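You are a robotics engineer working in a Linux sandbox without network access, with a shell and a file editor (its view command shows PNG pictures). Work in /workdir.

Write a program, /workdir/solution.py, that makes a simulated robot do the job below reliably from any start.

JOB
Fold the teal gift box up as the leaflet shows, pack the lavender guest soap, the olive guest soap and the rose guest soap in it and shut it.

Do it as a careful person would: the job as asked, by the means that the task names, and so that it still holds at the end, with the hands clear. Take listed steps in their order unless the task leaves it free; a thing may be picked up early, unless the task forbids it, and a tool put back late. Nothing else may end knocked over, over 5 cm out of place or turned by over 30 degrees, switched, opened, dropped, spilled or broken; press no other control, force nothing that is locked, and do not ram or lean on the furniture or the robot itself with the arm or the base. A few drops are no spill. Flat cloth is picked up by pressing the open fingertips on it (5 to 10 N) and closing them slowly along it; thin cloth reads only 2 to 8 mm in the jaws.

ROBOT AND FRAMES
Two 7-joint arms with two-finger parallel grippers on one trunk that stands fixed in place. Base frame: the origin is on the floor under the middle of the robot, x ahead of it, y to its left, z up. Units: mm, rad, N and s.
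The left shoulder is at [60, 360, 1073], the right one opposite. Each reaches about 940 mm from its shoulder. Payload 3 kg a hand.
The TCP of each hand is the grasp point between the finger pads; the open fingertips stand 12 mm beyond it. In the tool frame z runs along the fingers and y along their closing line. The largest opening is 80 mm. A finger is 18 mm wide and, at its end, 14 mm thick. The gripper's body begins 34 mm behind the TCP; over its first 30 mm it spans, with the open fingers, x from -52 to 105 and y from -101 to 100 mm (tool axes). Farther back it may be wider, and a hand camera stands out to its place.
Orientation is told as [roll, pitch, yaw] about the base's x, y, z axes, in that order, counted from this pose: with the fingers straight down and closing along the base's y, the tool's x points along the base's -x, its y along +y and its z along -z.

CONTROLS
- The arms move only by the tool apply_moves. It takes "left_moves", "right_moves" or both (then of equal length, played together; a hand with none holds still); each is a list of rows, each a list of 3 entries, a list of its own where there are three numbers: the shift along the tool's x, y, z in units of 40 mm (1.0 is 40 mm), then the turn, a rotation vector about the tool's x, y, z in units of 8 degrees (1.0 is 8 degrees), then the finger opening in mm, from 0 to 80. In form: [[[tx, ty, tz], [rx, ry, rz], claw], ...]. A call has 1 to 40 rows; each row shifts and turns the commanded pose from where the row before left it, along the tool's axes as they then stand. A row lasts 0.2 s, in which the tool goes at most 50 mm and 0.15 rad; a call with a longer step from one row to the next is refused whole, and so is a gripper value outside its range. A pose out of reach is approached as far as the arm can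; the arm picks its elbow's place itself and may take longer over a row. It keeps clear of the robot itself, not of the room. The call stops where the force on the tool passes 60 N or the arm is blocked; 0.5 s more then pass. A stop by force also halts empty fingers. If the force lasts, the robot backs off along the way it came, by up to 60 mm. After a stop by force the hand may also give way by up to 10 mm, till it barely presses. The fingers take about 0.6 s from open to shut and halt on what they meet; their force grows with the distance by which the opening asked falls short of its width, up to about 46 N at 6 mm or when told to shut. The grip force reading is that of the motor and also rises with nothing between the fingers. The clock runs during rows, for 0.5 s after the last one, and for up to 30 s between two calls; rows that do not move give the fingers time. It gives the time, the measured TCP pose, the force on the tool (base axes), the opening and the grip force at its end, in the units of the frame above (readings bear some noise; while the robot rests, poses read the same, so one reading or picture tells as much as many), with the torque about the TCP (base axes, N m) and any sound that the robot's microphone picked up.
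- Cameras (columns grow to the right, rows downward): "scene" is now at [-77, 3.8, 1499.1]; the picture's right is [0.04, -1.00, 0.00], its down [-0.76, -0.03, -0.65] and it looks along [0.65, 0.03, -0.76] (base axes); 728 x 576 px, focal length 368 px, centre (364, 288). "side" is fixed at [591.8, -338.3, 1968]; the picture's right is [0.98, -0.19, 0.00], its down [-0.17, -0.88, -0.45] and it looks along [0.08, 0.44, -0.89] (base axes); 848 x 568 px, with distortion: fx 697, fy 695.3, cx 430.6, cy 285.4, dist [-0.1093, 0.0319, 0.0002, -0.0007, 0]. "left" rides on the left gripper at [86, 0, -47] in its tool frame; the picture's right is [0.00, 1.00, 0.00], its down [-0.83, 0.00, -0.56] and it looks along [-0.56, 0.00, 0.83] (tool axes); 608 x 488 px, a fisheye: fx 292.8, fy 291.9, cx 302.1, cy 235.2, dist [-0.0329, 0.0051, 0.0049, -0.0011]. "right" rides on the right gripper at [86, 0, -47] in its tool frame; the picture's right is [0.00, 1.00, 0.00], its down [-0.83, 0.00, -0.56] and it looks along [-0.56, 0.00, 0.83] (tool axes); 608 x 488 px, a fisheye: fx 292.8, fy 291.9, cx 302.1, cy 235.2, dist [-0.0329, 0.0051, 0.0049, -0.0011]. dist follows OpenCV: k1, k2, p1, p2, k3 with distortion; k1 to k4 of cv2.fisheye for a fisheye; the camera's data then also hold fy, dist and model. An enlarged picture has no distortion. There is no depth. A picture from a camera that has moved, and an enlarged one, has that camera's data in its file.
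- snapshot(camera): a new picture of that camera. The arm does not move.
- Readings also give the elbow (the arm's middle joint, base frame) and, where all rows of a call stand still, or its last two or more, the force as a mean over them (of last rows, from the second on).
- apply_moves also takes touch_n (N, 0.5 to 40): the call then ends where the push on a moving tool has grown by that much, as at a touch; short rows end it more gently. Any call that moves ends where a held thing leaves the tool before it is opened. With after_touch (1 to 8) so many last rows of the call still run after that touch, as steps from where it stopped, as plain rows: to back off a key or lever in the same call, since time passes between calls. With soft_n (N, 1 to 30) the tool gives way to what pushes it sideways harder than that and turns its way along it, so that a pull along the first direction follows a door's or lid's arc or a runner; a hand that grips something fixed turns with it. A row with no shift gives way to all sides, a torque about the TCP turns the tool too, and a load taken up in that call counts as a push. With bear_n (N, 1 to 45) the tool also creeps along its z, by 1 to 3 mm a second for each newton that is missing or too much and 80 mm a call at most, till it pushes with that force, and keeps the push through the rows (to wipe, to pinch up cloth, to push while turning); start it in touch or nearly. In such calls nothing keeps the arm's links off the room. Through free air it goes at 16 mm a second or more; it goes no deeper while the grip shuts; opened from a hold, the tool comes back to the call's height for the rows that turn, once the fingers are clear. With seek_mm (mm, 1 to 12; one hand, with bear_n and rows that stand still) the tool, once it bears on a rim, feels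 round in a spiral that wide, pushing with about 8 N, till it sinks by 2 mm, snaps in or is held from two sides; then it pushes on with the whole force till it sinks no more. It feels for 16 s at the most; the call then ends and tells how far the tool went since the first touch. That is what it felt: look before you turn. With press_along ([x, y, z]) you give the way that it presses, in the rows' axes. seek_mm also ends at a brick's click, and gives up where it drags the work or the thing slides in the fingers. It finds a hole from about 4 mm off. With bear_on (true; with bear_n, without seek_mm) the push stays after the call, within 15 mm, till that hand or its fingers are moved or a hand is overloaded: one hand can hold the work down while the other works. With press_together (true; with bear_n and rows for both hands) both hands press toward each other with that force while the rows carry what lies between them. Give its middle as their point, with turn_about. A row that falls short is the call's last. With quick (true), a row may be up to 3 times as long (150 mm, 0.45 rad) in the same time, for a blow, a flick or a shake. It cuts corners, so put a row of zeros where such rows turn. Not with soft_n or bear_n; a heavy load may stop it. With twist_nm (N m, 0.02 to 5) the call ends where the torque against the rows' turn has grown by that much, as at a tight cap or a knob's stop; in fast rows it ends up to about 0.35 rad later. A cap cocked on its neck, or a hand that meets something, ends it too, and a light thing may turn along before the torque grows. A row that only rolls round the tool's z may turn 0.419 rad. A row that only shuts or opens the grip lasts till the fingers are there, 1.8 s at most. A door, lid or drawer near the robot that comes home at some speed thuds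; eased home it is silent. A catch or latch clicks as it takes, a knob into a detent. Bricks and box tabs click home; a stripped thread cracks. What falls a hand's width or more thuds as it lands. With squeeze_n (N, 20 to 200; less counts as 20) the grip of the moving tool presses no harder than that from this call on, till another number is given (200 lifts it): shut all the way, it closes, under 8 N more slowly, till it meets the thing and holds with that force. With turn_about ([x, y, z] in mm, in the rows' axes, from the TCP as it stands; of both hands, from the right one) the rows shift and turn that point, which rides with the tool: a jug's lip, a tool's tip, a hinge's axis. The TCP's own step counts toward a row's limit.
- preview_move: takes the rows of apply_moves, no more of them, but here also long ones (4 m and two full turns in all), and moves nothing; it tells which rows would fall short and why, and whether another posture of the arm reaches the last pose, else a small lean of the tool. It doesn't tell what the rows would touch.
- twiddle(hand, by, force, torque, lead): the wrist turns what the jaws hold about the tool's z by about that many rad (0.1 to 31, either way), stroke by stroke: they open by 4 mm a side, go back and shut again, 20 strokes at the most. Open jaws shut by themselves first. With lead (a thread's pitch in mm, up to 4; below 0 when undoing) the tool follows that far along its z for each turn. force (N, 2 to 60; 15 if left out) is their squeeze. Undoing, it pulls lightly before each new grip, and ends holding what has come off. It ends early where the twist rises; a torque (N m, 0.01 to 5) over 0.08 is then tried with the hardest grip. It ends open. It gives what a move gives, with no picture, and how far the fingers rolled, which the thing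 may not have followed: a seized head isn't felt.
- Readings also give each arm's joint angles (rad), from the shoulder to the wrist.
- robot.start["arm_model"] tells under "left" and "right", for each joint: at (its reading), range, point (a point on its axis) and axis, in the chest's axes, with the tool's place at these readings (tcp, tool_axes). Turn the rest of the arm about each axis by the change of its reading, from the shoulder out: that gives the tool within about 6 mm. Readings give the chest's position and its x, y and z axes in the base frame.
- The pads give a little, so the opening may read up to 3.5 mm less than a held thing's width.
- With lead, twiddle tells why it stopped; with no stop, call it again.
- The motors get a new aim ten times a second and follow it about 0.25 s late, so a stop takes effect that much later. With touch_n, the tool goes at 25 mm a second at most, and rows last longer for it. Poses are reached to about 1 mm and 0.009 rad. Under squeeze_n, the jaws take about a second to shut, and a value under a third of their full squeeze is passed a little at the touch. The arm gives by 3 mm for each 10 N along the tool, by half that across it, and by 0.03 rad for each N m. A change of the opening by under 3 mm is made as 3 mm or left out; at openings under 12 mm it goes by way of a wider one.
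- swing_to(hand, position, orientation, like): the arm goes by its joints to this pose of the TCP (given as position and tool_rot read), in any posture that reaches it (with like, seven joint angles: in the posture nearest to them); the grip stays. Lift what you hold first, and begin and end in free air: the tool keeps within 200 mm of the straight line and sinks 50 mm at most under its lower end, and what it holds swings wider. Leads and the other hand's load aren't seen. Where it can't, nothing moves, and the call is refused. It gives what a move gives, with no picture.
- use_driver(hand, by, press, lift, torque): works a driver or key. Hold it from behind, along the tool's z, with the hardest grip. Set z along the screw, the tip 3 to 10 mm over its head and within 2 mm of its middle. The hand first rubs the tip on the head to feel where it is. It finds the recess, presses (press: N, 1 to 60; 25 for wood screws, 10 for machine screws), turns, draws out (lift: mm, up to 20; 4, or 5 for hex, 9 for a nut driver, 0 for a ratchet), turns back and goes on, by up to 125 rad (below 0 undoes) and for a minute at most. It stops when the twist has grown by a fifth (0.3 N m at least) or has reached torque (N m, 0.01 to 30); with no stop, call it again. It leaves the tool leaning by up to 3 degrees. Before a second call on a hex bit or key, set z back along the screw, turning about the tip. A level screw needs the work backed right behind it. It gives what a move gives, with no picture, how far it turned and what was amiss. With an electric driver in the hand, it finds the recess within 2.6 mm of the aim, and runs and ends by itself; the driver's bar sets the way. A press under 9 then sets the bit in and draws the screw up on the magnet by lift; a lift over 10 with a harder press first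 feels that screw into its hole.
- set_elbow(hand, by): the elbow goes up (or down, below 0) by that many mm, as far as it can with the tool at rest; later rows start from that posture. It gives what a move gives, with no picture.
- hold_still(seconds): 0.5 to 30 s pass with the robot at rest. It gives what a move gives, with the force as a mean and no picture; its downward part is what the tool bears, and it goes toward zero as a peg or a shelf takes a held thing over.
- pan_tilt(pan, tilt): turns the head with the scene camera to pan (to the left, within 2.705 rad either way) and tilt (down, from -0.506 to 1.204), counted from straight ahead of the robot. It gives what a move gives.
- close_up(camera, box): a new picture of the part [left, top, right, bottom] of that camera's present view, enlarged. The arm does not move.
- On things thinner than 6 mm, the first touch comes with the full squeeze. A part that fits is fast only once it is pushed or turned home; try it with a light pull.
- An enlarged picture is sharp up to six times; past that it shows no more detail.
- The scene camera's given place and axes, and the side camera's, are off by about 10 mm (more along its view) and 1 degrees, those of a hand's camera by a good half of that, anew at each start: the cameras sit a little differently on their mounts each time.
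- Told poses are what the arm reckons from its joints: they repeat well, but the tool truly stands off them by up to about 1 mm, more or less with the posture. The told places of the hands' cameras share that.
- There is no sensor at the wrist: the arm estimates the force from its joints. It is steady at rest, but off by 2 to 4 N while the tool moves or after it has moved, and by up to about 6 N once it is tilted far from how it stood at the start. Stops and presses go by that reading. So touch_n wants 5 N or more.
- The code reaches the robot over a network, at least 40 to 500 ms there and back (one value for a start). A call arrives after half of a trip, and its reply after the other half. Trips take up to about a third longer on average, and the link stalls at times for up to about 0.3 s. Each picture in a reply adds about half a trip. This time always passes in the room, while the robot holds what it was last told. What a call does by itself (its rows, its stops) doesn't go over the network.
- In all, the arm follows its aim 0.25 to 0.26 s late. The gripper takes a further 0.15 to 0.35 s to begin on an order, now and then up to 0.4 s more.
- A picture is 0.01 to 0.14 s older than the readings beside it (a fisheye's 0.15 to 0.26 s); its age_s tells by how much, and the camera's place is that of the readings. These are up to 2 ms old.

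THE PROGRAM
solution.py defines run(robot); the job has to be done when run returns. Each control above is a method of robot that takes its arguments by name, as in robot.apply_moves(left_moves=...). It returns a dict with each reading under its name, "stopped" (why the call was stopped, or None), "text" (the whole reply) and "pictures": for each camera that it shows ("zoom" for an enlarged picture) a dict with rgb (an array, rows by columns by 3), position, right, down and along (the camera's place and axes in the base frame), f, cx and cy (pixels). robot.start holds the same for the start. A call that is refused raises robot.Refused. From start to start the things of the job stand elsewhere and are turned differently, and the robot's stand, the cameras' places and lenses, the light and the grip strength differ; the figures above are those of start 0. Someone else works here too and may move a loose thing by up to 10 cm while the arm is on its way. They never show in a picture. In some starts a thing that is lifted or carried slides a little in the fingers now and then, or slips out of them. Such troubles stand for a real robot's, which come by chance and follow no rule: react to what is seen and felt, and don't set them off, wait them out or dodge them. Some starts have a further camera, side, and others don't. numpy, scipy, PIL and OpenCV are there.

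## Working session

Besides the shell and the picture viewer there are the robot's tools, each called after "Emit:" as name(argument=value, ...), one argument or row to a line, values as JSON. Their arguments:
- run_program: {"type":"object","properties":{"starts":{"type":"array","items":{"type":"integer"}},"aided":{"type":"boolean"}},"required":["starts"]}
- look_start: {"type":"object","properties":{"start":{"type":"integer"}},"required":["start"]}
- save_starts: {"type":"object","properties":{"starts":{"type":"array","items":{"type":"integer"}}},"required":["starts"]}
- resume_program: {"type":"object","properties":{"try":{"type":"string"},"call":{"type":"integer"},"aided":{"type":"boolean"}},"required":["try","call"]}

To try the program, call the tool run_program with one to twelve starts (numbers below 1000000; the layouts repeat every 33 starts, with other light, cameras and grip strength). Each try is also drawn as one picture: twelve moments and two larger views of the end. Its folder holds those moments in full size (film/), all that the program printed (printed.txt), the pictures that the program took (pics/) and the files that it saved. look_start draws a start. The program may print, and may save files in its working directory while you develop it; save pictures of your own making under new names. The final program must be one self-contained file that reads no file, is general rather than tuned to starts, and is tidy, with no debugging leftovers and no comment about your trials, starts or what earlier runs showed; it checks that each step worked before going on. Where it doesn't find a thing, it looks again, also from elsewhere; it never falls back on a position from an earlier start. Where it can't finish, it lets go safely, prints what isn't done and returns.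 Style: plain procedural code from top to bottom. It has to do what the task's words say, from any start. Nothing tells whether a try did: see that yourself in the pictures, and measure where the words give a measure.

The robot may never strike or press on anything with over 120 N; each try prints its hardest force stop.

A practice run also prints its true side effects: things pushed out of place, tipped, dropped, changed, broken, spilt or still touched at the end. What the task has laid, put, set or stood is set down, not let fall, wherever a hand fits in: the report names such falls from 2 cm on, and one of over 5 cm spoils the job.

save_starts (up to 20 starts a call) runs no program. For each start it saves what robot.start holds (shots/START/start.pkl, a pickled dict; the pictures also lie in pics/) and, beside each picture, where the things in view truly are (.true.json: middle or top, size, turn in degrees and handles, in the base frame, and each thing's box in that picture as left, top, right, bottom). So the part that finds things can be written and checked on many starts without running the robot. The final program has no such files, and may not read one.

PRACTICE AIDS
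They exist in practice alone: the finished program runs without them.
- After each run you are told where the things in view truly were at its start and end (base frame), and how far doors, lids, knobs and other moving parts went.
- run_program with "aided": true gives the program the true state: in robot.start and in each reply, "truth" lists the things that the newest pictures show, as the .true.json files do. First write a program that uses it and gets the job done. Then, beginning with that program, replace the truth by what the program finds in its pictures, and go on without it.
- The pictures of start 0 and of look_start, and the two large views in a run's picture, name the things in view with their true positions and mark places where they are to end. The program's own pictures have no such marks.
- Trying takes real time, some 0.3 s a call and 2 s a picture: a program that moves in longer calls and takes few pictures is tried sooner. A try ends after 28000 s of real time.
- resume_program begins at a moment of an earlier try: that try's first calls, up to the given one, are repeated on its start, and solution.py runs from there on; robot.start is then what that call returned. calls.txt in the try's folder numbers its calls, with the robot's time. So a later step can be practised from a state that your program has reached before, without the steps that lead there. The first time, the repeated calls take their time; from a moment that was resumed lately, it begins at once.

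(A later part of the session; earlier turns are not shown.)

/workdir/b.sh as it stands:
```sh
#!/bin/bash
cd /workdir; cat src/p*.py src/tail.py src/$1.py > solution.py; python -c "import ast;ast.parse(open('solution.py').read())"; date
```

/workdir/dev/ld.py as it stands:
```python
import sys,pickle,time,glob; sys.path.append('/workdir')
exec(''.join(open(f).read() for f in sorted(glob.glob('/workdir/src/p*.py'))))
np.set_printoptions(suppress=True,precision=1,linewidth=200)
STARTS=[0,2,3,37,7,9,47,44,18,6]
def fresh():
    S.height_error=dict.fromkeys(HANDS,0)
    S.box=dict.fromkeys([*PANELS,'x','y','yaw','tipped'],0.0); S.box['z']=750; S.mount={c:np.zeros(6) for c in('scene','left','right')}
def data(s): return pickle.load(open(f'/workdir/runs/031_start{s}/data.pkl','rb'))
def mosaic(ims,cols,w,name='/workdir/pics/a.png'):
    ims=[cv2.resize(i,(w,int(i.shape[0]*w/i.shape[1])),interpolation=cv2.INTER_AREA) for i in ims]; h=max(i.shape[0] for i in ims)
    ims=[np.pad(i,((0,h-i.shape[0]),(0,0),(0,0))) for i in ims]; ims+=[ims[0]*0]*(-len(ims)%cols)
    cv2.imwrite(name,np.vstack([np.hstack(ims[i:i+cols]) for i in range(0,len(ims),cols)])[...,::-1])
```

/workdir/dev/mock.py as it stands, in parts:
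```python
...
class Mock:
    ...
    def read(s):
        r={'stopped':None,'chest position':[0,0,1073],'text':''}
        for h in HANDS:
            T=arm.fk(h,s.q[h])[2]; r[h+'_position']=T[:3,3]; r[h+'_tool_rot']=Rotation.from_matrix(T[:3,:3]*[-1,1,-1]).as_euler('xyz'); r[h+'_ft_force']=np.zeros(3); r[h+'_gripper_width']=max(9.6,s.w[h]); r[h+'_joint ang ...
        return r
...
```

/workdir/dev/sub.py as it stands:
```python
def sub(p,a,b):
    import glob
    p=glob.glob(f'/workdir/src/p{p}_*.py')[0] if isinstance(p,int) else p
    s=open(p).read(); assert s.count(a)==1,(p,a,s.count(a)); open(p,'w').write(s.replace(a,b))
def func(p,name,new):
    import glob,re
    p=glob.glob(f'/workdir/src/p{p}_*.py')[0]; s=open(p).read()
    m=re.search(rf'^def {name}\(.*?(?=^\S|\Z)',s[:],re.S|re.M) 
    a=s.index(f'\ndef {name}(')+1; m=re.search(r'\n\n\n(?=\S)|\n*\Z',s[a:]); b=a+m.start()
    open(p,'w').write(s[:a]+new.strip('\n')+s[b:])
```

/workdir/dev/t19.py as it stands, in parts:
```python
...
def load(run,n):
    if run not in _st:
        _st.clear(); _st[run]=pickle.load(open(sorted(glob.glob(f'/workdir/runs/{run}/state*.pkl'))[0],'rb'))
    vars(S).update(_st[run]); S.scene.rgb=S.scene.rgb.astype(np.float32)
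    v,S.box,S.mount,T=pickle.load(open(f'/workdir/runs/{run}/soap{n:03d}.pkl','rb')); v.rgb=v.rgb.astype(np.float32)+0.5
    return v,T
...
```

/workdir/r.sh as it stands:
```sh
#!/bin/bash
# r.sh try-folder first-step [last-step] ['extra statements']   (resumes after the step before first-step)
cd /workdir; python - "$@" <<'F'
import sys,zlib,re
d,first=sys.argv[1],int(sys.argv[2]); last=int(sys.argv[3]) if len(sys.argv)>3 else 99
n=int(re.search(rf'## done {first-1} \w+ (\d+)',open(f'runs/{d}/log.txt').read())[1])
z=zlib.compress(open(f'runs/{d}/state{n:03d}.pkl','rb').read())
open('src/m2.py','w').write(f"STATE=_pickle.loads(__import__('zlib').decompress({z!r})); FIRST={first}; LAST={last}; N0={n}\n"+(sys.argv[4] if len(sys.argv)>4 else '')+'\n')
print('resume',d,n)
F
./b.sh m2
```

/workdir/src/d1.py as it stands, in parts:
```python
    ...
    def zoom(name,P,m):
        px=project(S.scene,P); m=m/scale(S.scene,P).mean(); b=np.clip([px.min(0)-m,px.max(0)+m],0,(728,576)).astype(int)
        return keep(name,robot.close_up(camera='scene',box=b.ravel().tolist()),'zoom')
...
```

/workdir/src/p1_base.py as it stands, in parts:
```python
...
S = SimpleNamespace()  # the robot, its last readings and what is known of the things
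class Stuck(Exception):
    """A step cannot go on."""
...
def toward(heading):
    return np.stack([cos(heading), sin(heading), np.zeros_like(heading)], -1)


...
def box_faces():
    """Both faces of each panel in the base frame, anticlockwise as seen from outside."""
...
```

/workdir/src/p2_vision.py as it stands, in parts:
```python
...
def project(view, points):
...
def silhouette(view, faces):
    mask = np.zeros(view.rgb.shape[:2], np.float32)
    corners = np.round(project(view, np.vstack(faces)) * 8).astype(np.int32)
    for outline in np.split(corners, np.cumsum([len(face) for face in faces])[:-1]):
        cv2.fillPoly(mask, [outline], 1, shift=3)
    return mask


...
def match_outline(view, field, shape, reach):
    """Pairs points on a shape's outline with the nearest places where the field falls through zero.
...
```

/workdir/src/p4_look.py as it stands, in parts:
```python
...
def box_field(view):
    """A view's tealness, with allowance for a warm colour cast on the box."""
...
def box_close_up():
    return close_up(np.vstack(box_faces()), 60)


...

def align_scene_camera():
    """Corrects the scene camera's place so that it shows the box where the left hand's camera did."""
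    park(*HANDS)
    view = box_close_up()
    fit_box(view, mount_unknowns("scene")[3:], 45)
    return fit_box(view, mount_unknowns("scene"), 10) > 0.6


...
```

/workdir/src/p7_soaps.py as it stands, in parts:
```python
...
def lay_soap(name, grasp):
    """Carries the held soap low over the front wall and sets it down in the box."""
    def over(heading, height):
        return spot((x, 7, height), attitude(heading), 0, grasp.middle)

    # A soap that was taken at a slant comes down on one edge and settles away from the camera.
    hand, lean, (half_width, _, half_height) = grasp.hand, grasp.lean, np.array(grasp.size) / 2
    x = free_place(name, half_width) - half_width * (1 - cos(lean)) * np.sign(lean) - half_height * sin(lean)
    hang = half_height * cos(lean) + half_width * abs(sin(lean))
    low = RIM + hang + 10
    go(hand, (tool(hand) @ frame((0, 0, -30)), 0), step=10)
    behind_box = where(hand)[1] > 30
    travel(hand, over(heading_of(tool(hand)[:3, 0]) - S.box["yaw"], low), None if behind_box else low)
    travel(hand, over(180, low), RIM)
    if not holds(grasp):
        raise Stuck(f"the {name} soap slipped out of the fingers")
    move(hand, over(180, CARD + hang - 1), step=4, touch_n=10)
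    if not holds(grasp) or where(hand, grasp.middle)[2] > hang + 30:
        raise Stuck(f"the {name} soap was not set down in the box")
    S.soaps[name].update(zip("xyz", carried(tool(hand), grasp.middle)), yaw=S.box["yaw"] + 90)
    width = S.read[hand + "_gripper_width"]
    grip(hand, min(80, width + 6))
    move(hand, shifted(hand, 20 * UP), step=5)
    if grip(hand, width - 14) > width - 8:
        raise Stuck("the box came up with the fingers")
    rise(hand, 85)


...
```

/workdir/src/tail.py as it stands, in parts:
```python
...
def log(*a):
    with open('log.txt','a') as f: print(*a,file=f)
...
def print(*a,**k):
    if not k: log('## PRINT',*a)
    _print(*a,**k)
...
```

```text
truly, parts that move: teal gift box left side turns from 90 (shut) to 0 (open) degrees: 0 at the start, 0 to 132.8 on the way, 89.7 at the end; teal gift box left back ear turns from 90 (shut) to 0 (open) degrees: 0 at the start, 0 to 148.9 on the way, 89.4 at the end; teal gift box back wall turns from 90 (shut) to 0 (open) degrees: -0 at the start, -0.2 to 90.5 on the way, 87.7 at the end; teal gift box left front ear turns from 90 (shut) to 0 (open) degrees: -0 at the start, -0 to 128.8 on the way, 89.6 at the end; teal gift box front wall turns from 90 (shut) to 0 (open) degrees: -0 at the start, -0 to 95.2 on the way, 89.4 at the end; teal gift box left lid wing turns from 90 (shut) to 0 (open) degrees: 0 at the start, 0 to 170.9 on the way, 99.5 at the end; teal gift box lid turns from 90 (shut) to 0 (open) degrees: -0 at the start, -0.3 to 95.1 on the way, 95.1 at the end; teal gift box wall top turns from 90 (shut) to 0 (open) degrees: -0 at the start, -0.1 to 86.3 on the way, 86.1 at the end
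shut_lid: the left hand did not get where it was sent (stopped in row 10 (left hand): the force on the tool changed by as much as was asked; the commanded pose now lies on the row's line, as far along as the tool got)
The box is folded, packed and shut.

start 679: the program ran to its end; ended at 1085 s after 525 calls; force stops 0; side effects: none; picture: runs/077_start679/film.png
truly, at the start (base frame, mm): teal gift box middle [578.0, 254.0, 747.0], turned 20.0 degrees; lavender guest soap middle [659.0, -68.0, 766.0], turned -35.0 degrees; teal gift box inside top [578.0, 256.0, 748.0], turned 20.0 degrees; olive guest soap middle [703.0, -11.0, 766.0], turned -38.0 degrees; rose guest soap middle [747.0, 46.0, 766.0], turned -41.0 degrees; teal gift box left back ear middle [436.0, 294.0, 747.0], turned to 0.0 degrees (shut 90.0, open 0.0); teal gift box left lid wing middle [418.0, 377.0, 747.0], turned to 0.0 degrees (shut 90.0, open 0.0); teal gift box left side middle [465.0, 214.0, 747.0], turned to 0.0 degrees (shut 90.0, open 0.0); teal gift box back wall middle [550.0, 335.0, 747.0], turned to -0.0 degrees (shut 90.0, open 0.0); teal gift box left front ear middle [494.0, 131.0, 747.0], turned to -0.0 degrees (shut 90.0, open 0.0); teal gift box lid middle [523.0, 411.0, 747.0], turned to -0.0 degrees (shut 90.0, open 0.0); soap drying board middle [703.0, -11.0, 750.0], turned -38.0 degrees; teal gift box lid flap middle [497.0, 482.0, 747.0], turned to 0.0 degrees (shut 90.0, open 0.0); teal gift box inner wall middle [625.0, 122.0, 747.0], turned to -0.0 degrees (shut 90.0, open 0.0); teal gift box wall top middle [616.0, 148.0, 747.0], turned to -0.0 degrees (shut 90.0, open 0.0); teal gift box front wall middle [607.0, 173.0, 747.0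], turned to -0.0 degrees (shut 90.0, open 0.0)
truly, at the end (base frame, mm): teal gift box middle [553.0, 143.0, 747.0], turned 14.0 degrees; lavender guest soap middle [591.0, 162.0, 759.0], turned -76.0 degrees; teal gift box inside top [552.0, 145.0, 748.0], turned 14.0 degrees; olive guest soap middle [550.0, 151.0, 759.0], turned -77.0 degrees; rose guest soap middle [510.0, 140.0, 759.0], turned 104.0 degrees; hand towel middle [744.0, -344.0, 1178.0], its own corners [[627.0, -376.0, 1050.0], [861.0, -327.0, 1052.0], [854.0, -305.0, 1060.0], [628.0, -364.0, 1061.0]], 6% lying open; teal gift box left back ear middle [471.0, 182.0, 771.0], turned to 89.5 degrees (shut 90.0, open 0.0); teal gift box back wall middle [537.0, 204.0, 771.0], turned to 87.6 degrees (shut 90.0, open 0.0)
truly, parts that move: teal gift box left back ear turns from 90 (shut) to 0 (open) degrees: 0 at the start, 0 to 148.3 on the way, 89.5 at the end; teal gift box left lid wing turns from 90 (shut) to 0 (open) degrees: 0 at the start, 0 to 169.9 on the way, 98.9 at the end; teal gift box left side turns from 90 (shut) to 0 (open) degrees: 0 at the start, 0 to 133.3 on the way, 89.8 at the end; teal gift box back wall turns from 90 (shut) to 0 (open) degrees: -0 at the start, -0.6 to 90.5 on the way, 87.6 at the end; teal gift box left front ear turns from 90 (shut) to 0 (open) degrees: -0 at the start, -0 to 127.5 on the way, 89.6 at the end; teal gift box lid turns from 90 (shut) to 0 (open) degrees: -0 at the start, -0.5 to 95.5 on the way, 95.5 at the end; teal gift box lid flap turns from 90 (shut) to 0 (open) degrees: 0 at the start, 0 to 115.1 on the way, 84.2 at the end; teal gift box inner wall turns from 90 (shut) to 0 (open) degrees: -0 at the start, -0.2 to 110.5 on the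 way, 88.9 at the end
The box is folded, packed and shut.

start 680: the program ran to its end; ended at 1213 s after 577 calls; force stops 0; side effects: none; picture: runs/077_start680/film.png
truly, at the start (base frame, mm): teal gift box middle [657.0, 231.0, 742.0], turned -84.0 degrees; lavender guest soap middle [650.0, -64.0, 761.0], turned -83.0 degrees; teal gift box inside top [659.0, 231.0, 744.0], turned -84.0 degrees; olive guest soap middle [721.0, -59.0, 761.0], turned -86.0 degrees; rose guest soap middle [793.0, -54.0, 761.0], turned -89.0 degrees; hand towel middle [742.0, -385.0, 1174.0], its own corners [[623.0, -405.0, 1045.0], [860.0, -379.0, 1047.0], [855.0, -356.0, 1056.0], [625.0, -394.0, 1057.0]], 6% lying open; teal gift box left front ear middle [557.0, 341.0, 742.0], turned to -0.0 degrees (shut 90.0, open 0.0); teal gift box left side middle [644.0, 351.0, 742.0], turned to 0.0 degrees (shut 90.0, open 0.0); soap drying board middle [721.0, -59.0, 746.0], turned -86.0 degrees; teal gift box front wall middle [572.0, 221.0, 742.0], turned to -0.0 degrees (shut 90.0, open 0.0); teal gift box wall top middle [545.0, 218.0, 742.0], turned to -0.0 degrees (shut 90.0, open 0.0); teal gift box inner wall middle [518.0, 215.0, 742.0], turned to -0.0 degrees (shut 90.0, open 0.0); teal gift box left back ear middle [728.0, 360.0, 742.0], turned to 0.0 degrees (shut 90.0, open 0.0); teal gift box back wall middle [742.0, 241.0, 742.0], turned to -0.0 degrees (shut 90.0, open 0.0); teal gift box left lid wing middle [813.0, 359.0, 742.0], turned to 0.0 degrees (shut 90.0, open 0.0); teal gift box right front ear middle [584.0, 102.0, 742.0], turned to -0.0 degrees (shut 90.0, open 0.0)
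truly, at the end (base frame, mm): teal gift box middle [579.0, 143.0, 742.0], turned 4.0 degrees; lavender guest soap middle [621.0, 154.0, 754.0], turned -85.0 degrees; teal gift box inside top [579.0, 145.0, 744.0], turned 4.0 degrees; olive guest soap middle [578.0, 150.0, 754.0], turned -86.0 degrees; rose guest soap middle [536.0, 147.0, 754.0], turned 94.0 degrees; hand towel middle [742.0, -385.0, 1174.0], its own corners [[623.0, -405.0, 1045.0], [860.0, -379.0, 1047.0], [855.0, -356.0, 1056.0], [625.0, -394.0, 1057.0]], 6% lying open; teal gift box left back ear middle [505.0, 196.0, 766.0], turned to 89.6 degrees (shut 90.0, open 0.0)
truly, parts that move: teal gift box left front ear turns from 90 (shut) to 0 (open) degrees: -0 at the start, -0 to 129.6 on the way, 89.6 at the end; teal gift box left side turns from 90 (shut) to 0 (open) degrees: 0 at the start, 0 to 134 on the way, 89.7 at the end; teal gift box front wall turns from 90 (shut) to 0 (open) degrees: -0 at the start, -0 to 95.7 on the way, 89.4 at the end; teal gift box wall top turns from 90 (shut) to 0 (open) degrees: -0 at the start, -1 to 85.6 on the way, 85.3 at the end; teal gift box inner wall turns from 90 (shut) to 0 (open) degrees: -0 at the start, -0.8 to 120.3 on the way, 93.8 at the end; teal gift box left back ear turns from 90 (shut) to 0 (open) degrees: 0 at the start, 0 to 149 on the way, 89.6 at the end; teal gift box back wall turns from 90 (shut) to 0 (open) degrees: -0 at the start, -0.6 to 90.5 on the way, 87.6 at the end; teal gift box left lid wing turns from 90 (shut) to 0 (open) degrees: 0 at the start, 0 to 171.2 on the way, 99 at the end
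pack_soap: the fingers did not get down beside the lavender soap
The box is folded, packed and shut.

start 681: the program ran to its end; ended at 1192 s after 499 calls; force stops 0; side effects: none; picture: runs/077_start681/film.png
truly, at the start (base frame, mm): teal gift box middle [580.0, 299.0, 742.0], turned -113.0 degrees; lavender guest soap middle [620.0, -80.0, 761.0], turned -10.0 degrees; teal gift box inside top [582.0, 299.0, 744.0], turned -113.0 degrees; olive guest soap middle [636.0, -10.0, 761.0], turned -13.0 degrees; rose guest soap middle [653.0, 60.0, 761.0], turned -16.0 degrees; hand towel middle [645.0, -321.0, 1173.0], its own corners [[525.0, -337.0, 1045.0], [763.0, -320.0, 1047.0], [759.0, -297.0, 1055.0], [527.0, -326.0, 1057.0]], 6% lying open; teal gift box left front ear middle [545.0, 444.0, 742.0], turned to -0.0 degrees (shut 90.0, open 0.0); teal gift box left side middle [626.0, 411.0, 742.0], turned to 0.0 degrees (shut 90.0, open 0.0); teal gift box front wall middle [501.0, 332.0, 742.0], turned to -0.0 degrees (shut 90.0, open 0.0); teal gift box wall top middle [475.0, 343.0, 742.0], turned to -0.0 degrees (shut 90.0, open 0.0); teal gift box inner wall middle [451.0, 353.0, 742.0], turned to -0.0 degrees (shut 90.0, open 0.0); teal gift box left back ear middle [705.0, 378.0, 742.0], turned to 0.0 degrees (shut 90.0, open 0.0); teal gift box back wall middle [659.0, 266.0, 742.0], turned to -0.0 degrees (shut 90.0, open 0.0); teal gift box right front ear middle [453.0, 222.0, 742.0], turned to -0.0 degrees (shut 90.0, open 0.0); teal gift box right side middle [534.0, 188.0, 742.0], turned to 0.0 degrees (shut 90.0, open 0.0); teal gift box left lid wing middle [778.0, 336.0, 742.0], turned to 0.0 degrees (shut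 90.0, open 0.0)
truly, at the end (base frame, mm): teal gift box middle [501.0, 222.0, 742.0], turned 0.0 degrees; lavender guest soap middle [544.0, 230.0, 754.0], turned -90.0 degrees; teal gift box inside top [501.0, 224.0, 744.0], turned 0.0 degrees; olive guest soap middle [502.0, 229.0, 754.0], turned -91.0 degrees; rose guest soap middle [461.0, 229.0, 754.0], turned 90.0 degrees; hand towel middle [645.0, -321.0, 1173.0], its own corners [[525.0, -337.0, 1045.0], [763.0, -320.0, 1047.0], [759.0, -297.0, 1055.0], [527.0, -326.0, 1057.0]], 6% lying open; teal gift box left back ear middle [431.0, 281.0, 766.0], turned to 89.5 degrees (shut 90.0, open 0.0); teal gift box back wall middle [501.0, 285.0, 766.0], turned to 87.6 degrees (shut 90.0, open 0.0); teal gift box left lid wing middle [412.0, 227.0, 770.0], turned to 99.2 degrees (shut 90.0, open 0.0); teal gift box left side middle [404.0, 222.0, 766.0], turned to 89.8 degrees (shut 90.0, open 0.0); teal gift box lid middle [501.0, 229.0, 787.0], turned to 95.4 degrees (shut 90.0, open 0.0); teal gift box right back ear middle [570.0, 281.0, 766.0], turned to 89.5 degrees (shut 90.0, open 0.0); teal gift box left front ear middle [433.0, 164.0, 766.0], turned to 89.6 degrees (shut 90.0, open 0.0); teal gift box wall top middle [501.0, 164.0, 790.0], turned to 90.6 degrees (shut 90.0, open 0.0)
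truly, parts that move: teal gift box left front ear turns from 90 (shut) to 0 (open) degrees: -0 at the start, -0.6 to 129.2 on the way, 89.6 at the end; teal gift box left side turns from 90 (shut) to 0 (open) degrees: 0 at the start, 0 to 134.5 on the way, 89.8 at the end; teal gift box front wall turns from 90 (shut) to 0 (open) degrees: -0 at the start, -0 to 90.5 on the way, 89.4 at the end; teal gift box wall top turns from 90 (shut) to 0 (open) degrees: -0 at the start, -1 to 97.9 on the way, 90.6 at the end; teal gift box inner wall turns from 90 (shut) to 0 (open) degrees: -0 at the start, -0.8 to 109.8 on the way, 88.6 at the end; teal gift box left back ear turns from 90 (shut) to 0 (open) degrees: 0 at the start, -0.6 to 148 on the way, 89.5 at the end; teal gift box back wall turns from 90 (shut) to 0 (open) degrees: -0 at the start, -0.6 to 90.5 on the way, 87.6 at the end; teal gift box right front ear turns from 90 (shut) to 0 (open) degrees: -0 at the start, -0 to 131.3 on the way, 89.6 at the end
The box is folded, packed and shut.

start 682: the program ran to its end; ended at 1029 s after 486 calls; force stops 0; side effects: none; picture: runs/077_start682/film.png
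truly, at the start (base frame, mm): teal gift box middle [651.0, 140.0, 751.0], turned -52.0 degrees; lavender guest soap middle [664.0, -140.0, 770.0], turned -70.0 degrees; teal gift box inside top [653.0, 141.0, 752.0], turned -52.0 degrees; olive guest soap middle [733.0, -119.0, 770.0], turned -73.0 degrees; rose guest soap middle [801.0, -98.0, 770.0], turned -76.0 degrees; teal gift box left front ear middle [508.0, 182.0, 751.0], turned to -0.0 degrees (shut 90.0, open 0.0); teal gift box left side middle [577.0, 235.0, 751.0], turned to 0.0 degrees (shut 90.0, open 0.0); hand towel middle [680.0, -446.0, 1182.0], its own corners [[561.0, -468.0, 1054.0], [798.0, -439.0, 1056.0], [792.0, -416.0, 1064.0], [562.0, -457.0, 1065.0]], 6% lying open; teal gift box left back ear middle [645.0, 288.0, 751.0], turned to 0.0 degrees (shut 90.0, open 0.0); teal gift box front wall middle [584.0, 88.0, 751.0], turned to -0.0 degrees (shut 90.0, open 0.0); teal gift box wall top middle [562.0, 71.0, 751.0], turned to -0.0 degrees (shut 90.0, open 0.0); teal gift box inner wall middle [541.0, 54.0, 751.0], turned to -0.0 degrees (shut 90.0, open 0.0); teal gift box back wall middle [719.0, 193.0, 751.0], turned to -0.0 degrees (shut 90.0, open 0.0); teal gift box left lid wing middle [718.0, 330.0, 751.0], turned to 0.0 degrees (shut 90.0, open 0.0); soap drying board middle [733.0, -119.0, 754.0], turned -73.0 degrees; teal gift box right front ear middle [656.0, -9.0, 751.0], turned to -0.0 degrees (shut 90.0, open 0.0)
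truly, at the end (base frame, mm): teal gift box middle [553.0, 93.0, 751.0], turned 5.0 degrees; lavender guest soap middle [595.0, 103.0, 763.0], turned -86.0 degrees; teal gift box inside top [553.0, 95.0, 752.0], turned 5.0 degrees; olive guest soap middle [553.0, 101.0, 763.0], turned -86.0 degrees; rose guest soap middle [514.0, 98.0, 763.0], turned 94.0 degrees; hand towel middle [680.0, -446.0, 1182.0], its own corners [[561.0, -468.0, 1054.0], [798.0, -439.0, 1056.0], [792.0, -416.0, 1064.0], [562.0, -457.0, 1065.0]], 6% lying open
truly, parts that move: teal gift box left front ear turns from 90 (shut) to 0 (open) degrees: -0 at the start, -0 to 128.4 on the way, 89.6 at the end; teal gift box left side turns from 90 (shut) to 0 (open) degrees: 0 at the start, 0 to 133.4 on the way, 89.8 at the end; teal gift box left back ear turns from 90 (shut) to 0 (open) degrees: 0 at the start, 0 to 148.4 on the way, 89.4 at the end; teal gift box front wall turns from 90 (shut) to 0 (open) degrees: -0 at the start, -0 to 93.7 on the way, 89.4 at the end; teal gift box wall top turns from 90 (shut) to 0 (open) degrees: -0 at the start, -0 to 98.4 on the way, 90.8 at the end; teal gift box inner wall turns from 90 (shut) to 0 (open) degrees: -0 at the start, -0 to 112.3 on the way, 88.3 at the end; teal gift box back wall turns from 90 (shut) to 0 (open) degrees: -0 at the start, -0.5 to 90.5 on the way, 87.6 at the end; teal gift box left lid wing turns from 90 (shut) to 0 (open) degrees: 0 at the start, -0.1 to 169.6 on the way, 98.8 at the end
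The box is folded, packed and shut.

start 683: the program ran to its end; ended at 1041 s after 512 calls; force stops 0; side effects: none; picture: runs/077_start683/film.png
truly, at the start (base frame, mm): teal gift box middle [644.0, 248.0, 734.0], turned -87.0 degrees; lavender guest soap middle [740.0, 0.0, 753.0], turned 163.0 degrees; teal gift box inside top [645.0, 248.0, 735.0], turned -87.0 degrees; olive guest soap middle [715.0, -68.0, 753.0], turned 160.0 degrees; rose guest soap middle [690.0, -135.0, 753.0], turned 157.0 degrees; hand towel middle [666.0, -391.0, 1165.0], its own corners [[546.0, -408.0, 1037.0], [784.0, -388.0, 1039.0], [779.0, -365.0, 1047.0], [548.0, -396.0, 1048.0]], 6% lying open; teal gift box left front ear middle [550.0, 363.0, 734.0], turned to -0.0 degrees (shut 90.0, open 0.0); teal gift box left side middle [637.0, 368.0, 734.0], turned to 0.0 degrees (shut 90.0, open 0.0); teal gift box front wall middle [558.0, 243.0, 734.0], turned to -0.0 degrees (shut 90.0, open 0.0); teal gift box wall top middle [531.0, 241.0, 734.0], turned to -0.0 degrees (shut 90.0, open 0.0); teal gift box inner wall middle [504.0, 240.0, 734.0], turned to -0.0 degrees (shut 90.0, open 0.0); teal gift box left back ear middle [722.0, 373.0, 734.0], turned to 0.0 degrees (shut 90.0, open 0.0); teal gift box back wall middle [729.0, 252.0, 734.0], turned to -0.0 degrees (shut 90.0, open 0.0); soap drying board middle [715.0, -68.0, 737.0], turned 160.0 degrees; teal gift box right front ear middle [563.0, 122.0, 734.0], turned to -0.0 degrees (shut 90.0, open 0.0); teal gift box right side middle [650.0, 127.0, 734.0], turned to 0.0 degrees (shut 90.0, open 0.0)
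truly, at the end (base frame, mm): teal gift box middle [539.0, 139.0, 734.0], turned 4.0 degrees; lavender guest soap middle [579.0, 150.0, 746.0], turned 94.0 degrees; teal gift box inside top [539.0, 141.0, 735.0], turned 4.0 degrees; olive guest soap middle [534.0, 147.0, 746.0], turned 93.0 degrees; rose guest soap middle [494.0, 144.0, 746.0], turned 93.0 degrees; hand towel middle [666.0, -391.0, 1165.0], its own corners [[546.0, -408.0, 1037.0], [784.0, -388.0, 1039.0], [779.0, -365.0, 1047.0], [548.0, -396.0, 1048.0]], 6% lying open; teal gift box left back ear middle [465.0, 192.0, 758.0], turned to 89.4 degrees (shut 90.0, open 0.0); teal gift box back wall middle [534.0, 202.0, 758.0], turned to 88.0 degrees (shut 90.0, open 0.0)
truly, parts that move: teal gift box left front ear turns from 90 (shut) to 0 (open) degrees: -0 at the start, -0 to 128.5 on the way, 89.6 at the end; teal gift box left side turns from 90 (shut) to 0 (open) degrees: 0 at the start, 0 to 133.9 on the way, 89.6 at the end; teal gift box front wall turns from 90 (shut) to 0 (open) degrees: -0 at the start, -0 to 93.7 on the way, 89.4 at the end; teal gift box wall top turns from 90 (shut) to 0 (open) degrees: -0 at the start, -0.4 to 96.5 on the way, 90.4 at the end; teal gift box inner wall turns from 90 (shut) to 0 (open) degrees: -0 at the start, -0.9 to 109.6 on the way, 88.8 at the end; teal gift box left back ear turns from 90 (shut) to 0 (open) degrees: 0 at the start, 0 to 151.2 on the way, 89.4 at the end; teal gift box back wall turns from 90 (shut) to 0 (open) degrees: -0 at the start, -0.8 to 90.5 on the way, 88 at the end; teal gift box right front ear turns from 90 (shut) to 0 (open) degrees: -0 at the start, -0 to 129.6 on the way, 89.6 at the end
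The box is folded, packed and shut.
```

```bash
cd /workdir && for s in 675 678 680; do echo == $s; grep -v 'park/' runs/077_start$s/log.txt | grep -m1 -B9 -A14 'PRINT' | cut -c1-175 | grep -v let_go; done; python - <<'E'
exec(open('dev/ld.py').read())
ims=[]
for s in range(672,684):
    f=sorted(glob.glob(f'runs/077_start{s}/pics/*zoom.png'))[-1]; ims.append(cv2.imread(f)[...,::-1])
for s in (672,680):
    vs,b,m=pickle.load(open(sorted(glob.glob(f'runs/077_start{s}/over*.pkl'))[-1],'rb')); S.box=b; S.mount=m
    for v in vs:
        im=v.rgb.copy()
        for f in box_faces(): cv2.polylines(im,[np.round(project(v,f)).astype(np.int32)],True,(255,255,0))
        ims.append(im)
mosaic(ims,4,420)
E
```

```text
== 675
291 t693 fold_wing/fold_panel/wait
292 t695 fold_wing/fold_panel/rise L [ 73.8 189.   98.8] F [-1  0 -2] g0.0
300 t711 ook/look/match_box/box_close_up/close_up
## look 1.00/1.00 tip1 300 [753.4 168.4 105. ] LS=90 RS=90 LFE=90 RFE=90 LBE=90 RBE=90 FW=90 WT=90 IW=90 BW=42 LID=0 LW=0 RW=91 FL=0
## done 12 fold_wing 300 t711
301 t714 fold_wing/hold_down/press_on/travel L [271.2 263.5 251. ] F [ 0  1 -2] g20.1
302 t717 old_wing/hold_down/press_on/travel/swing swing left [-1.3  0.7  1.5  2.4 -0.8  0.8 -0.5]
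303 t719 fold_wing/hold_down/press_on/travel L [ 67.4 197.   15.1] F [ 0  0 -2] g20.1
304 t721 fold_wing/hold_down/press_on/touch_down L [ 67.  196.3  13.3] F [-1  1 -3] g20.1 touch
## PRINT fold_wing: the left hand came down on something
311 t733 ook/look/match_box/box_close_up/close_up
## look 1.00/1.00 tip1 311 [753.5 168.5 104.9] LS=90 RS=90 LFE=90 RFE=90 LBE=90 RBE=90 FW=90 WT=90 IW=90 BW=42 LID=0 LW=0 RW=91 FL=0
312 t736 fold_wing/hold_down/press_on/travel L [271.4 263.7 251.4] F [ 1 -1 -3] g20.1
313 t739 old_wing/hold_down/press_on/travel/swing swing left [-1.3  0.7  1.5  2.4 -0.8  0.8 -0.5]
314 t741 fold_wing/hold_down/press_on/travel L [ 67.  195.4  14.7] F [ 0  0 -2] g20.1
315 t744 fold_wing/hold_down/press_on/touch_down L [ 66.7 195.7   5.3] F [ 0  0 -2] g20.1 touch
316 t746 fold_wing/hold_down/press_on/bear L [ 66.7 195.5   4.8] F [ 5  5 27] g20.1
317 t748 ng/fold_panel/lift_edge/come_down/travel R [-257.4  383.3  279.8] F [0 1 0] g0.0
318 t750 d_panel/lift_edge/come_down/travel/swing swing right [-0.1  0.5  0.7  1.9 -0.4  0.9  0.6]
319 t752 ng/fold_panel/lift_edge/come_down/travel R [-151.3  188.9    8.7] F [0 0 0] g0.0
320 t755 fold_wing/fold_panel/lift_edge/come_down R [-152.   189.3    1.4] F [0 0 0] g0.0 touch
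== 678
519 t1098 shut_lid/tuck_flap/press_on/travel R [-113.8 -313.3  287.5] F [0 1 0] g50.1
520 t1102 shut_lid/tuck_flap/press_on/travel/swing swing right [-0.1  0.4  0.9  2.2  0.4  0.4 -1.3]
521 t1104 shut_lid/tuck_flap/press_on/travel R [  0.  -67.4  58.2] F [-1  1  2] g50.1
522 t1107 shut_lid/tuck_flap/press_on/touch_down R [  0.7 -67.1  47.5] F [-1  0  1] g50.1 touch
523 t1109 shut_lid/tuck_flap/press_on/bear R [  0.8 -66.7  47.3] F [-4 -2 14] g50.3
524 t1110 shut_lid/tuck_flap/travel L [-38.9 256.1 256.8] F [1 0 0] g0.0
525 t1112 shut_lid/tuck_flap/travel/swing swing left [-2.4  0.8  1.8  2.7 -0.1  0.9 -0.2]
526 t1114 shut_lid/tuck_flap/travel L [ -0.7 220.7  71.2] F [-3  1 -2] g0.0
527 t1118 shut_lid/tuck_flap L [  0.3 156.  110.1] F [-4  2 -2] g0.0 touch
## PRINT shut_lid: the left hand did not get where it was sent (stopped in row 10 (left hand): the force on the tool changed by as much as was asked; the commanded pose now li
539 t1138 ook/look/match_box/box_close_up/close_up
## look 0.93/0.60 539 [459.3 221.9   9.4] LS=90 RS=90 LFE=90 RFE=90 LBE=90 RBE=90 FW=90 WT=90 IW=90 BW=44 LID=-2 LW=99 RW=98 FL=90
540 t1143 shut_lid/tuck_flap/press_on/travel R [-118.1 -313.9  284.9] F [0 1 0] g50.0
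541 t1147 shut_lid/tuck_flap/press_on/travel/swing swing right [-0.1  0.4  0.9  2.2  0.4  0.4 -1.3]
542 t1149 shut_lid/tuck_flap/press_on/travel R [  0.9 -65.1  58.4] F [-1  0  1] g50.0
543 t1151 shut_lid/tuck_flap/press_on/touch_down R [  1.1 -66.1  50.1] F [-1 -1  2] g50.0 touch
544 t1153 shut_lid/tuck_flap/press_on/bear R [  1.  -65.6  49.3] F [-4 -2 14] g50.3
545 t1155 shut_lid/tuck_flap/travel L [-40.5 251.7 255.5] F [ 0  0 -1] g0.0
546 t1157 shut_lid/tuck_flap/travel/swing swing left [-2.4  0.8  1.8  2.7 -0.1  0.9 -0.1]
== 680
444 t972 pack_soap/take_soap/travel R [-141.9 -333.8  289.2] F [1 1 0] g79.6
445 t974 pack_soap/take_soap/travel/swing swing right [ 0.5  0.4  0.   1.9 -0.   0.9  0.3]
446 t975 pack_soap/take_soap/travel R [  43.8 -216.9  108.3] F [1 1 1] g79.6
447 t975 pack_soap/take_soap/snapshot
## soap lavender right [652. -65. 760.] 36
448 t977 pack_soap/take_soap/travel R [  43.2 -220.2   86.6] F [0 1 0] g79.6
449 t978 pack_soap/take_soap R [  44.  -218.8   62.2] F [1 0 1] g79.6
450 t980 pack_soap/take_soap R [  43.2 -219.8   31.3] F [0 1 1] g79.6 touch
451 t981 pack_soap/take_soap R [  43.2 -219.9   33.3] F [1 1 0] g79.6
## PRINT pack_soap: the fingers did not get down beside the lavender soap
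458 t990 ook/look/match_box/box_close_up/close_up
## look 0.99/0.99 458 [580.8 149.6   4.6] LS=90 RS=90 LFE=90 RFE=90 LBE=90 RBE=90 FW=90 WT=90 IW=90 BW=38 LID=0 LW=99 RW=99 FL=70
459 t990 pack_soap/find_soap/soap_views/close_up
## soap olive scene [724. -58. 761.] 36
460 t990 pack_soap/find_soap/soap_views/close_up
## soap rose scene [795. -52. 761.] 36
461 t990 pack_soap/find_soap/soap_views/close_up
## soap lavender scene [670. -87. 761.] 36
462 t995 pack_soap/take_soap/travel R [-138.6 -343.   289.1] F [1 0 1] g79.6
463 t997 pack_soap/take_soap/travel/swing swing right [ 0.4  0.4  0.   1.9 -0.   0.9  0.3]
464 t999 pack_soap/take_soap/travel R [  58.5 -243.6  108. ] F [0 1 1] g79.6
```

View /workdir/pics/a.png

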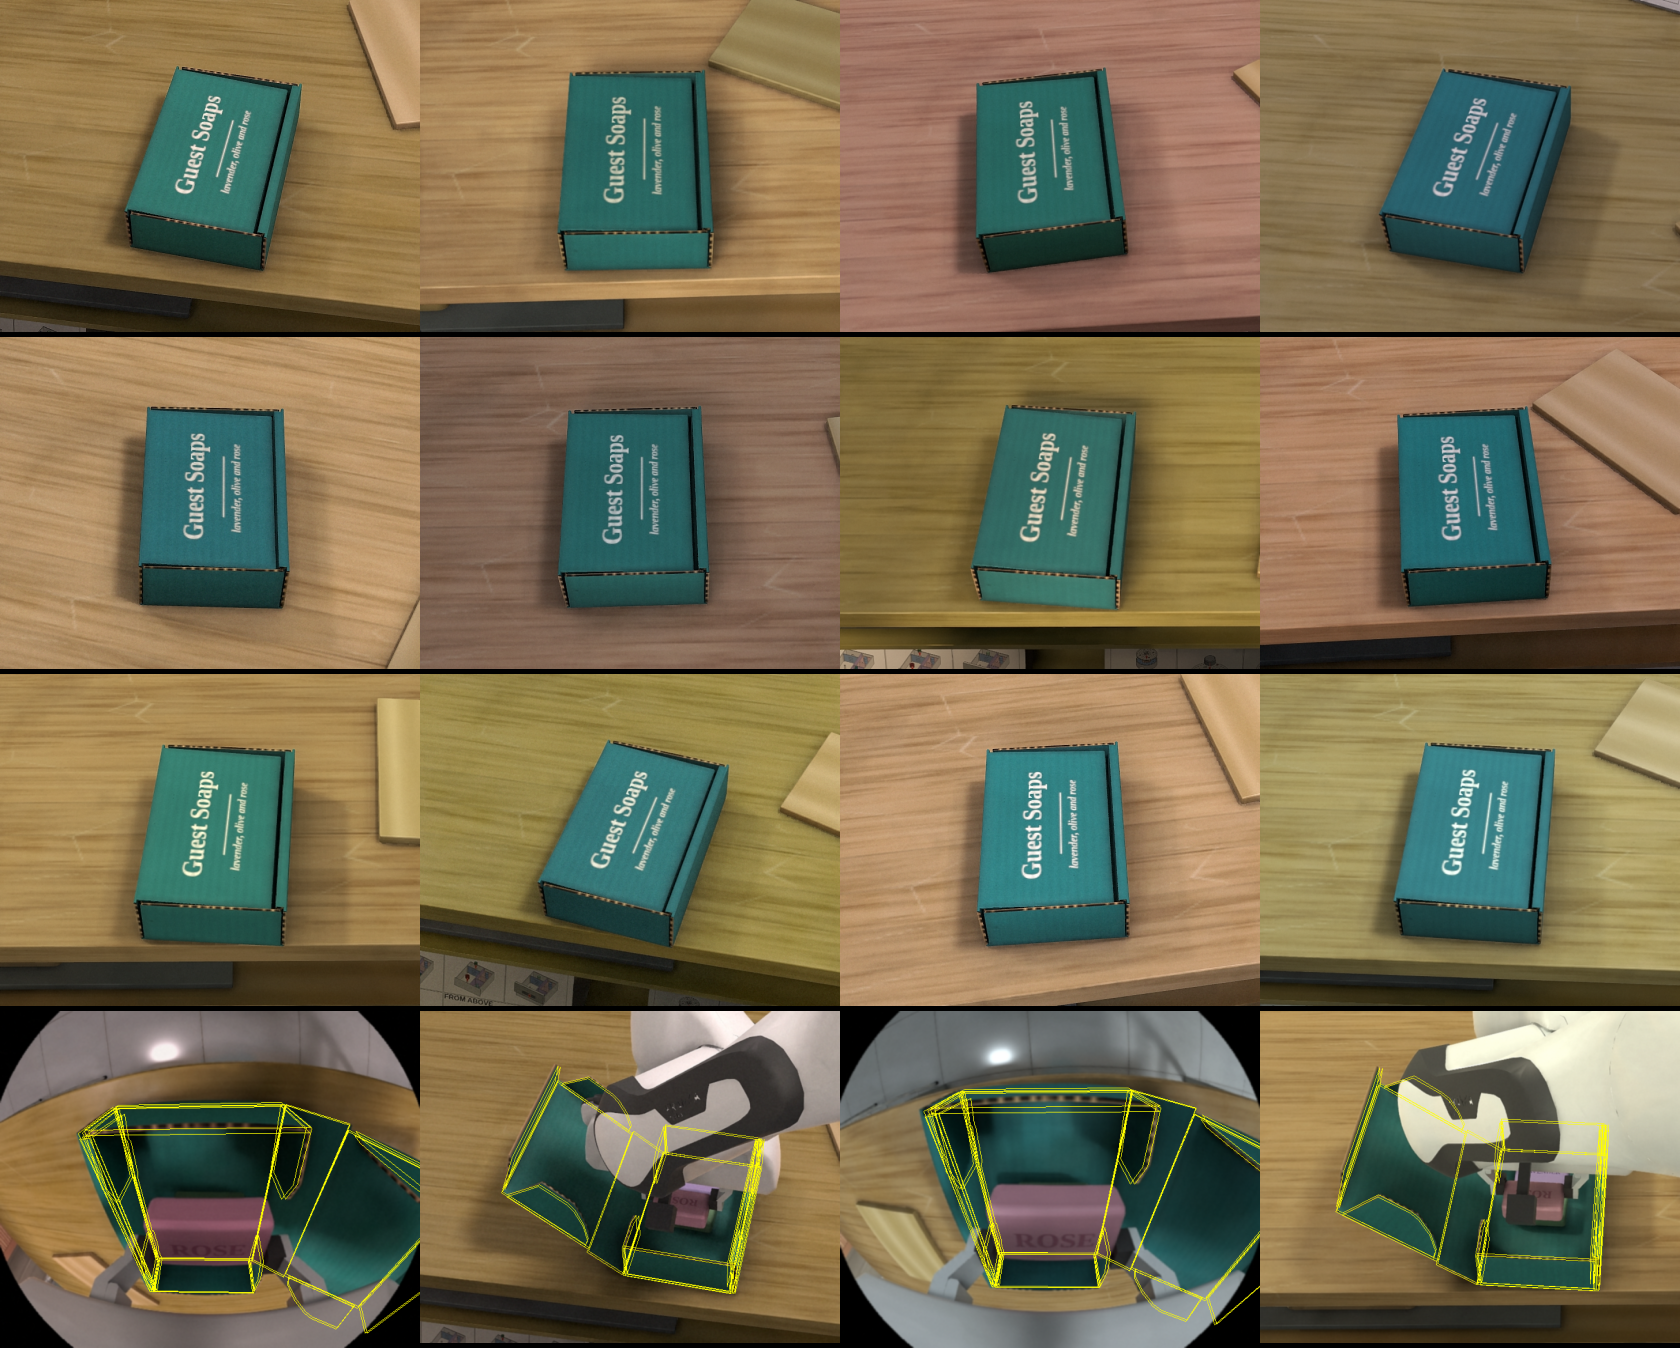

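```bash
cd /workdir && cat > dev/t44.py <<'E'
exec(open('dev/ld.py').read())
rng=np.random.default_rng(0); A=[];B=[]
for f in sorted(glob.glob('runs/077*/over*.pkl')):
    vs,b,m=pickle.load(open(f,'rb')); S.mount=m; v=vs[1]; v.rgb=v.rgb.astype(np.float32)
    def sc():
        fl=box_field(v); ins=silhouette(v,box_faces())>0
        return match_outline(v,fl,box_faces,4)[1], ins[fl>0].mean()
    S.box=dict(b); A.append(sc()); r=[]
    for d in (15,25,40,70,100):
        S.box=dict(b); o=d*toward(rng.uniform(0,360)); S.box['x']+=o[0]; S.box['y']+=o[1]; S.box['yaw']+=rng.uniform(-15,15); r.append(sc())
    B.append(r)
np.set_printoptions(precision=2)
A=np.array(A);B=np.array(B)
for k in (0,1):
    print(np.sort(A[:,k])); print(np.percentile(B[:,:,k],[10,50,90,100],axis=0))
E
python dev/t44.py; for s in 678; do sed -n '525,527p;545,548p' runs/077_start$s/text.txt | cut -c1-520; done
```

```text
[0.45 0.45 0.47 0.47 0.48 0.5  0.5  0.5  0.51 0.52 0.53 0.54 0.55 0.55 0.55 0.55 0.57 0.57 0.59 0.6  0.61 0.61 0.62 0.64 0.65 0.67 0.7  0.71 0.71 0.71 0.71 0.72 0.73 0.75 0.76 0.78]
[[0.03 0.02 0.01 0.   0.  ]
 [0.13 0.1  0.05 0.02 0.01]
 [0.23 0.22 0.16 0.09 0.07]
 [0.33 0.24 0.23 0.26 0.18]]
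[0.99 0.99 0.99 0.99 0.99 0.99 0.99 0.99 0.99 1.   1.   1.   1.   1.   1.   1.   1.   1.   1.   1.   1.   1.   1.   1.   1.   1.   1.   1.   1.   1.   1.   1.   1.   1.   1.   1.  ]
[[0.84 0.73 0.69 0.45 0.26]
 [0.91 0.86 0.8  0.64 0.53]
 [0.97 0.94 0.93 0.74 0.65]
 [0.98 0.99 0.95 0.92 0.78]]
525 ['left_joint angles: [-2.391, 0.773, 1.819, 2.705, -0.133, 0.871, -0.152]', 'left_elbow: [-35.9, 559.0, 1312.9]', 'right_joint angles: [0.176, 0.813, 0.689, 2.023, 0.188, 0.162, -1.292]', 'right_elbow: [320.1, -261.3, 1243.9]']
526 ['left_joint angles: [-1.901, 0.724, 1.237, 2.693, -0.188, 0.541, -0.297]', 'left_elbow: [58.8, 603.2, 1292.1]', 'right_joint angles: [0.176, 0.815, 0.689, 2.021, 0.187, 0.162, -1.292]', 'right_elbow: [320.1, -261.3, 1243.9]', "left joints allow a turn about the tool's z of: [4.014, -2.967]"]
527 ['left_joint angles: [-1.936, 0.693, 1.452, 2.784, -0.126, 0.473, -0.162]', 'left_elbow: [62.1, 585.0, 1310.0]', 'right_joint angles: [0.176, 0.813, 0.689, 2.021, 0.187, 0.164, -1.292]', 'right_elbow: [320.1, -261.3, 1243.9]', "left joints allow a turn about the tool's z of: [4.189, -3.142]", "stopped in row 10 (left hand): the force on the tool changed by as much as was asked; the commanded pose now lies on the row's line, as far along as the tool got"]
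545 ['left_joint angles: [-2.393, 1.091, 2.147, 2.728, -0.874, 1.342, 0.398]', 'left_elbow: [-83.1, 587.1, 1259.0]', 'right_joint angles: [0.18, 0.817, 0.691, 2.012, 0.183, 0.164, -1.285]', 'right_elbow: [320.0, -259.1, 1242.9]', "left joints allow a turn about the tool's z of: [4.189, -1.92]"]
546 ['left_joint angles: [-2.379, 0.771, 1.82, 2.707, -0.134, 0.862, -0.138]', 'left_elbow: [-34.0, 560.1, 1313.9]', 'right_joint angles: [0.178, 0.817, 0.691, 2.012, 0.183, 0.164, -1.285]', 'right_elbow: [320.0, -259.1, 1242.9]']
547 ['left_joint angles: [-1.937, 0.714, 1.29, 2.709, -0.18, 0.539, -0.274]', 'left_elbow: [53.9, 598.1, 1297.0]', 'right_joint angles: [0.18, 0.817, 0.691, 2.012, 0.183, 0.164, -1.285]', 'right_elbow: [320.0, -259.1, 1242.9]', "left joints allow a turn about the tool's z of: [4.014, -2.967]"]
548 ['left_joint angles: [-1.738, 0.689, 1.436, 2.806, -0.077, 0.337, -0.065]', 'left_elbow: [106.1, 579.9, 1310.1]', 'right_joint angles: [0.18, 0.817, 0.691, 2.012, 0.183, 0.164, -1.285]', 'right_elbow: [320.0, -259.1, 1242.9]', "left joints allow a turn about the tool's z of: [4.363, -2.967]"]
```

```bash
cd /workdir && python - <<'E'
exec(open('dev/sub.py').read())
sub(4,'''def align_scene_camera():''','''def box_has_moved():
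    """Whether the box has left its known place, as far as that shows with an arm over it."""
    view = box_close_up()
    field = box_field(view)
    astray = (field > 0) & (silhouette(view, box_faces()) == 0)
    return astray.sum() > 0.05 * (field > 0).sum() and match_outline(view, field, box_faces, 4)[1] < 0.3


def align_scene_camera():''')
sub(7,'''        raise Stuck(f"the {name} soap was not set down in the box")
''','''        raise Stuck(f"the {name} soap was not set down in the box")
    if box_has_moved():
        raise Stuck("the box is no longer where it was seen")
''')
E
cat > src/m3.py <<'E'
_bm=box_has_moved; NB=[0]
def box_has_moved():
    NB[0]+=1
    if NB[0]==1: S.box['y']+=40
    v=box_close_up(); f=box_field(v); log('## moved?',match_outline(v,f,box_faces,4)[1],(silhouette(v,box_faces())>0)[f>0].mean())
    r=_bm()
    if NB[0]==1: S.box['y']-=40
    return r
E
./r.sh 077_start682 17 21 "$(cat src/m3.py)"
```

```text
resume 077_start682 367
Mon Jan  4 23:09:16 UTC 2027
```

Emit:
resume_program(
  try="077_start682",
  call=367,
)

```text
start 682: the program ran to its end; ended at 1081 s after 152 calls; force stops 0; side effects: none; picture: runs/078_start682/film.png
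truly, at the start (base frame, mm): teal gift box middle [651.0, 140.0, 751.0], turned -52.0 degrees; lavender guest soap middle [664.0, -140.0, 770.0], turned -70.0 degrees; teal gift box inside top [653.0, 141.0, 752.0], turned -52.0 degrees; olive guest soap middle [733.0, -119.0, 770.0], turned -73.0 degrees; rose guest soap middle [801.0, -98.0, 770.0], turned -76.0 degrees; teal gift box left front ear middle [508.0, 182.0, 751.0], turned to -0.0 degrees (shut 90.0, open 0.0); teal gift box left side middle [577.0, 235.0, 751.0], turned to 0.0 degrees (shut 90.0, open 0.0); hand towel middle [680.0, -446.0, 1182.0], its own corners [[561.0, -468.0, 1054.0], [798.0, -439.0, 1056.0], [792.0, -416.0, 1064.0], [562.0, -457.0, 1065.0]], 6% lying open; teal gift box left back ear middle [645.0, 288.0, 751.0], turned to 0.0 degrees (shut 90.0, open 0.0); teal gift box front wall middle [584.0, 88.0, 751.0], turned to -0.0 degrees (shut 90.0, open 0.0); teal gift box wall top middle [562.0, 71.0, 751.0], turned to -0.0 degrees (shut 90.0, open 0.0); teal gift box inner wall middle [541.0, 54.0, 751.0], turned to -0.0 degrees (shut 90.0, open 0.0); teal gift box back wall middle [719.0, 193.0, 751.0], turned to -0.0 degrees (shut 90.0, open 0.0); teal gift box left lid wing middle [718.0, 330.0, 751.0], turned to 0.0 degrees (shut 90.0, open 0.0); soap drying board middle [733.0, -119.0, 754.0], turned -73.0 degrees; teal gift box right front ear middle [656.0, -9.0, 751.0], turned to -0.0 degrees (shut 90.0, open 0.0)
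truly, at the end (base frame, mm): teal gift box middle [552.0, 95.0, 751.0], turned 5.0 degrees; lavender guest soap middle [593.0, 103.0, 763.0], turned -86.0 degrees; teal gift box inside top [552.0, 96.0, 752.0], turned 5.0 degrees; olive guest soap middle [551.0, 101.0, 763.0], turned -86.0 degrees; rose guest soap middle [510.0, 98.0, 763.0], turned 93.0 degrees; hand towel middle [680.0, -446.0, 1182.0], its own corners [[561.0, -468.0, 1054.0], [798.0, -439.0, 1056.0], [792.0, -416.0, 1064.0], [562.0, -457.0, 1065.0]], 6% lying open
truly, parts that move: teal gift box left front ear turns from 90 (shut) to 0 (open) degrees: -0 at the start, -0 to 127 on the way, 89.6 at the end; teal gift box left side turns from 90 (shut) to 0 (open) degrees: 0 at the start, 0 to 132.8 on the way, 89.8 at the end; teal gift box left back ear turns from 90 (shut) to 0 (open) degrees: 0 at the start, 0 to 149.7 on the way, 89.4 at the end; teal gift box front wall turns from 90 (shut) to 0 (open) degrees: -0 at the start, -0 to 94 on the way, 89.4 at the end; teal gift box wall top turns from 90 (shut) to 0 (open) degrees: -0 at the start, -0 to 98.4 on the way, 91.1 at the end; teal gift box inner wall turns from 90 (shut) to 0 (open) degrees: -0 at the start, -0 to 109.1 on the way, 88.1 at the end; teal gift box back wall turns from 90 (shut) to 0 (open) degrees: -0 at the start, -1.2 to 90.5 on the way, 87.8 at the end; teal gift box left lid wing turns from 90 (shut) to 0 (open) degrees: 0 at the start, 0 to 168.7 on the way, 98.2 at the end
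pack_soap: the box is no longer where it was seen
The box is folded, packed and shut.
```

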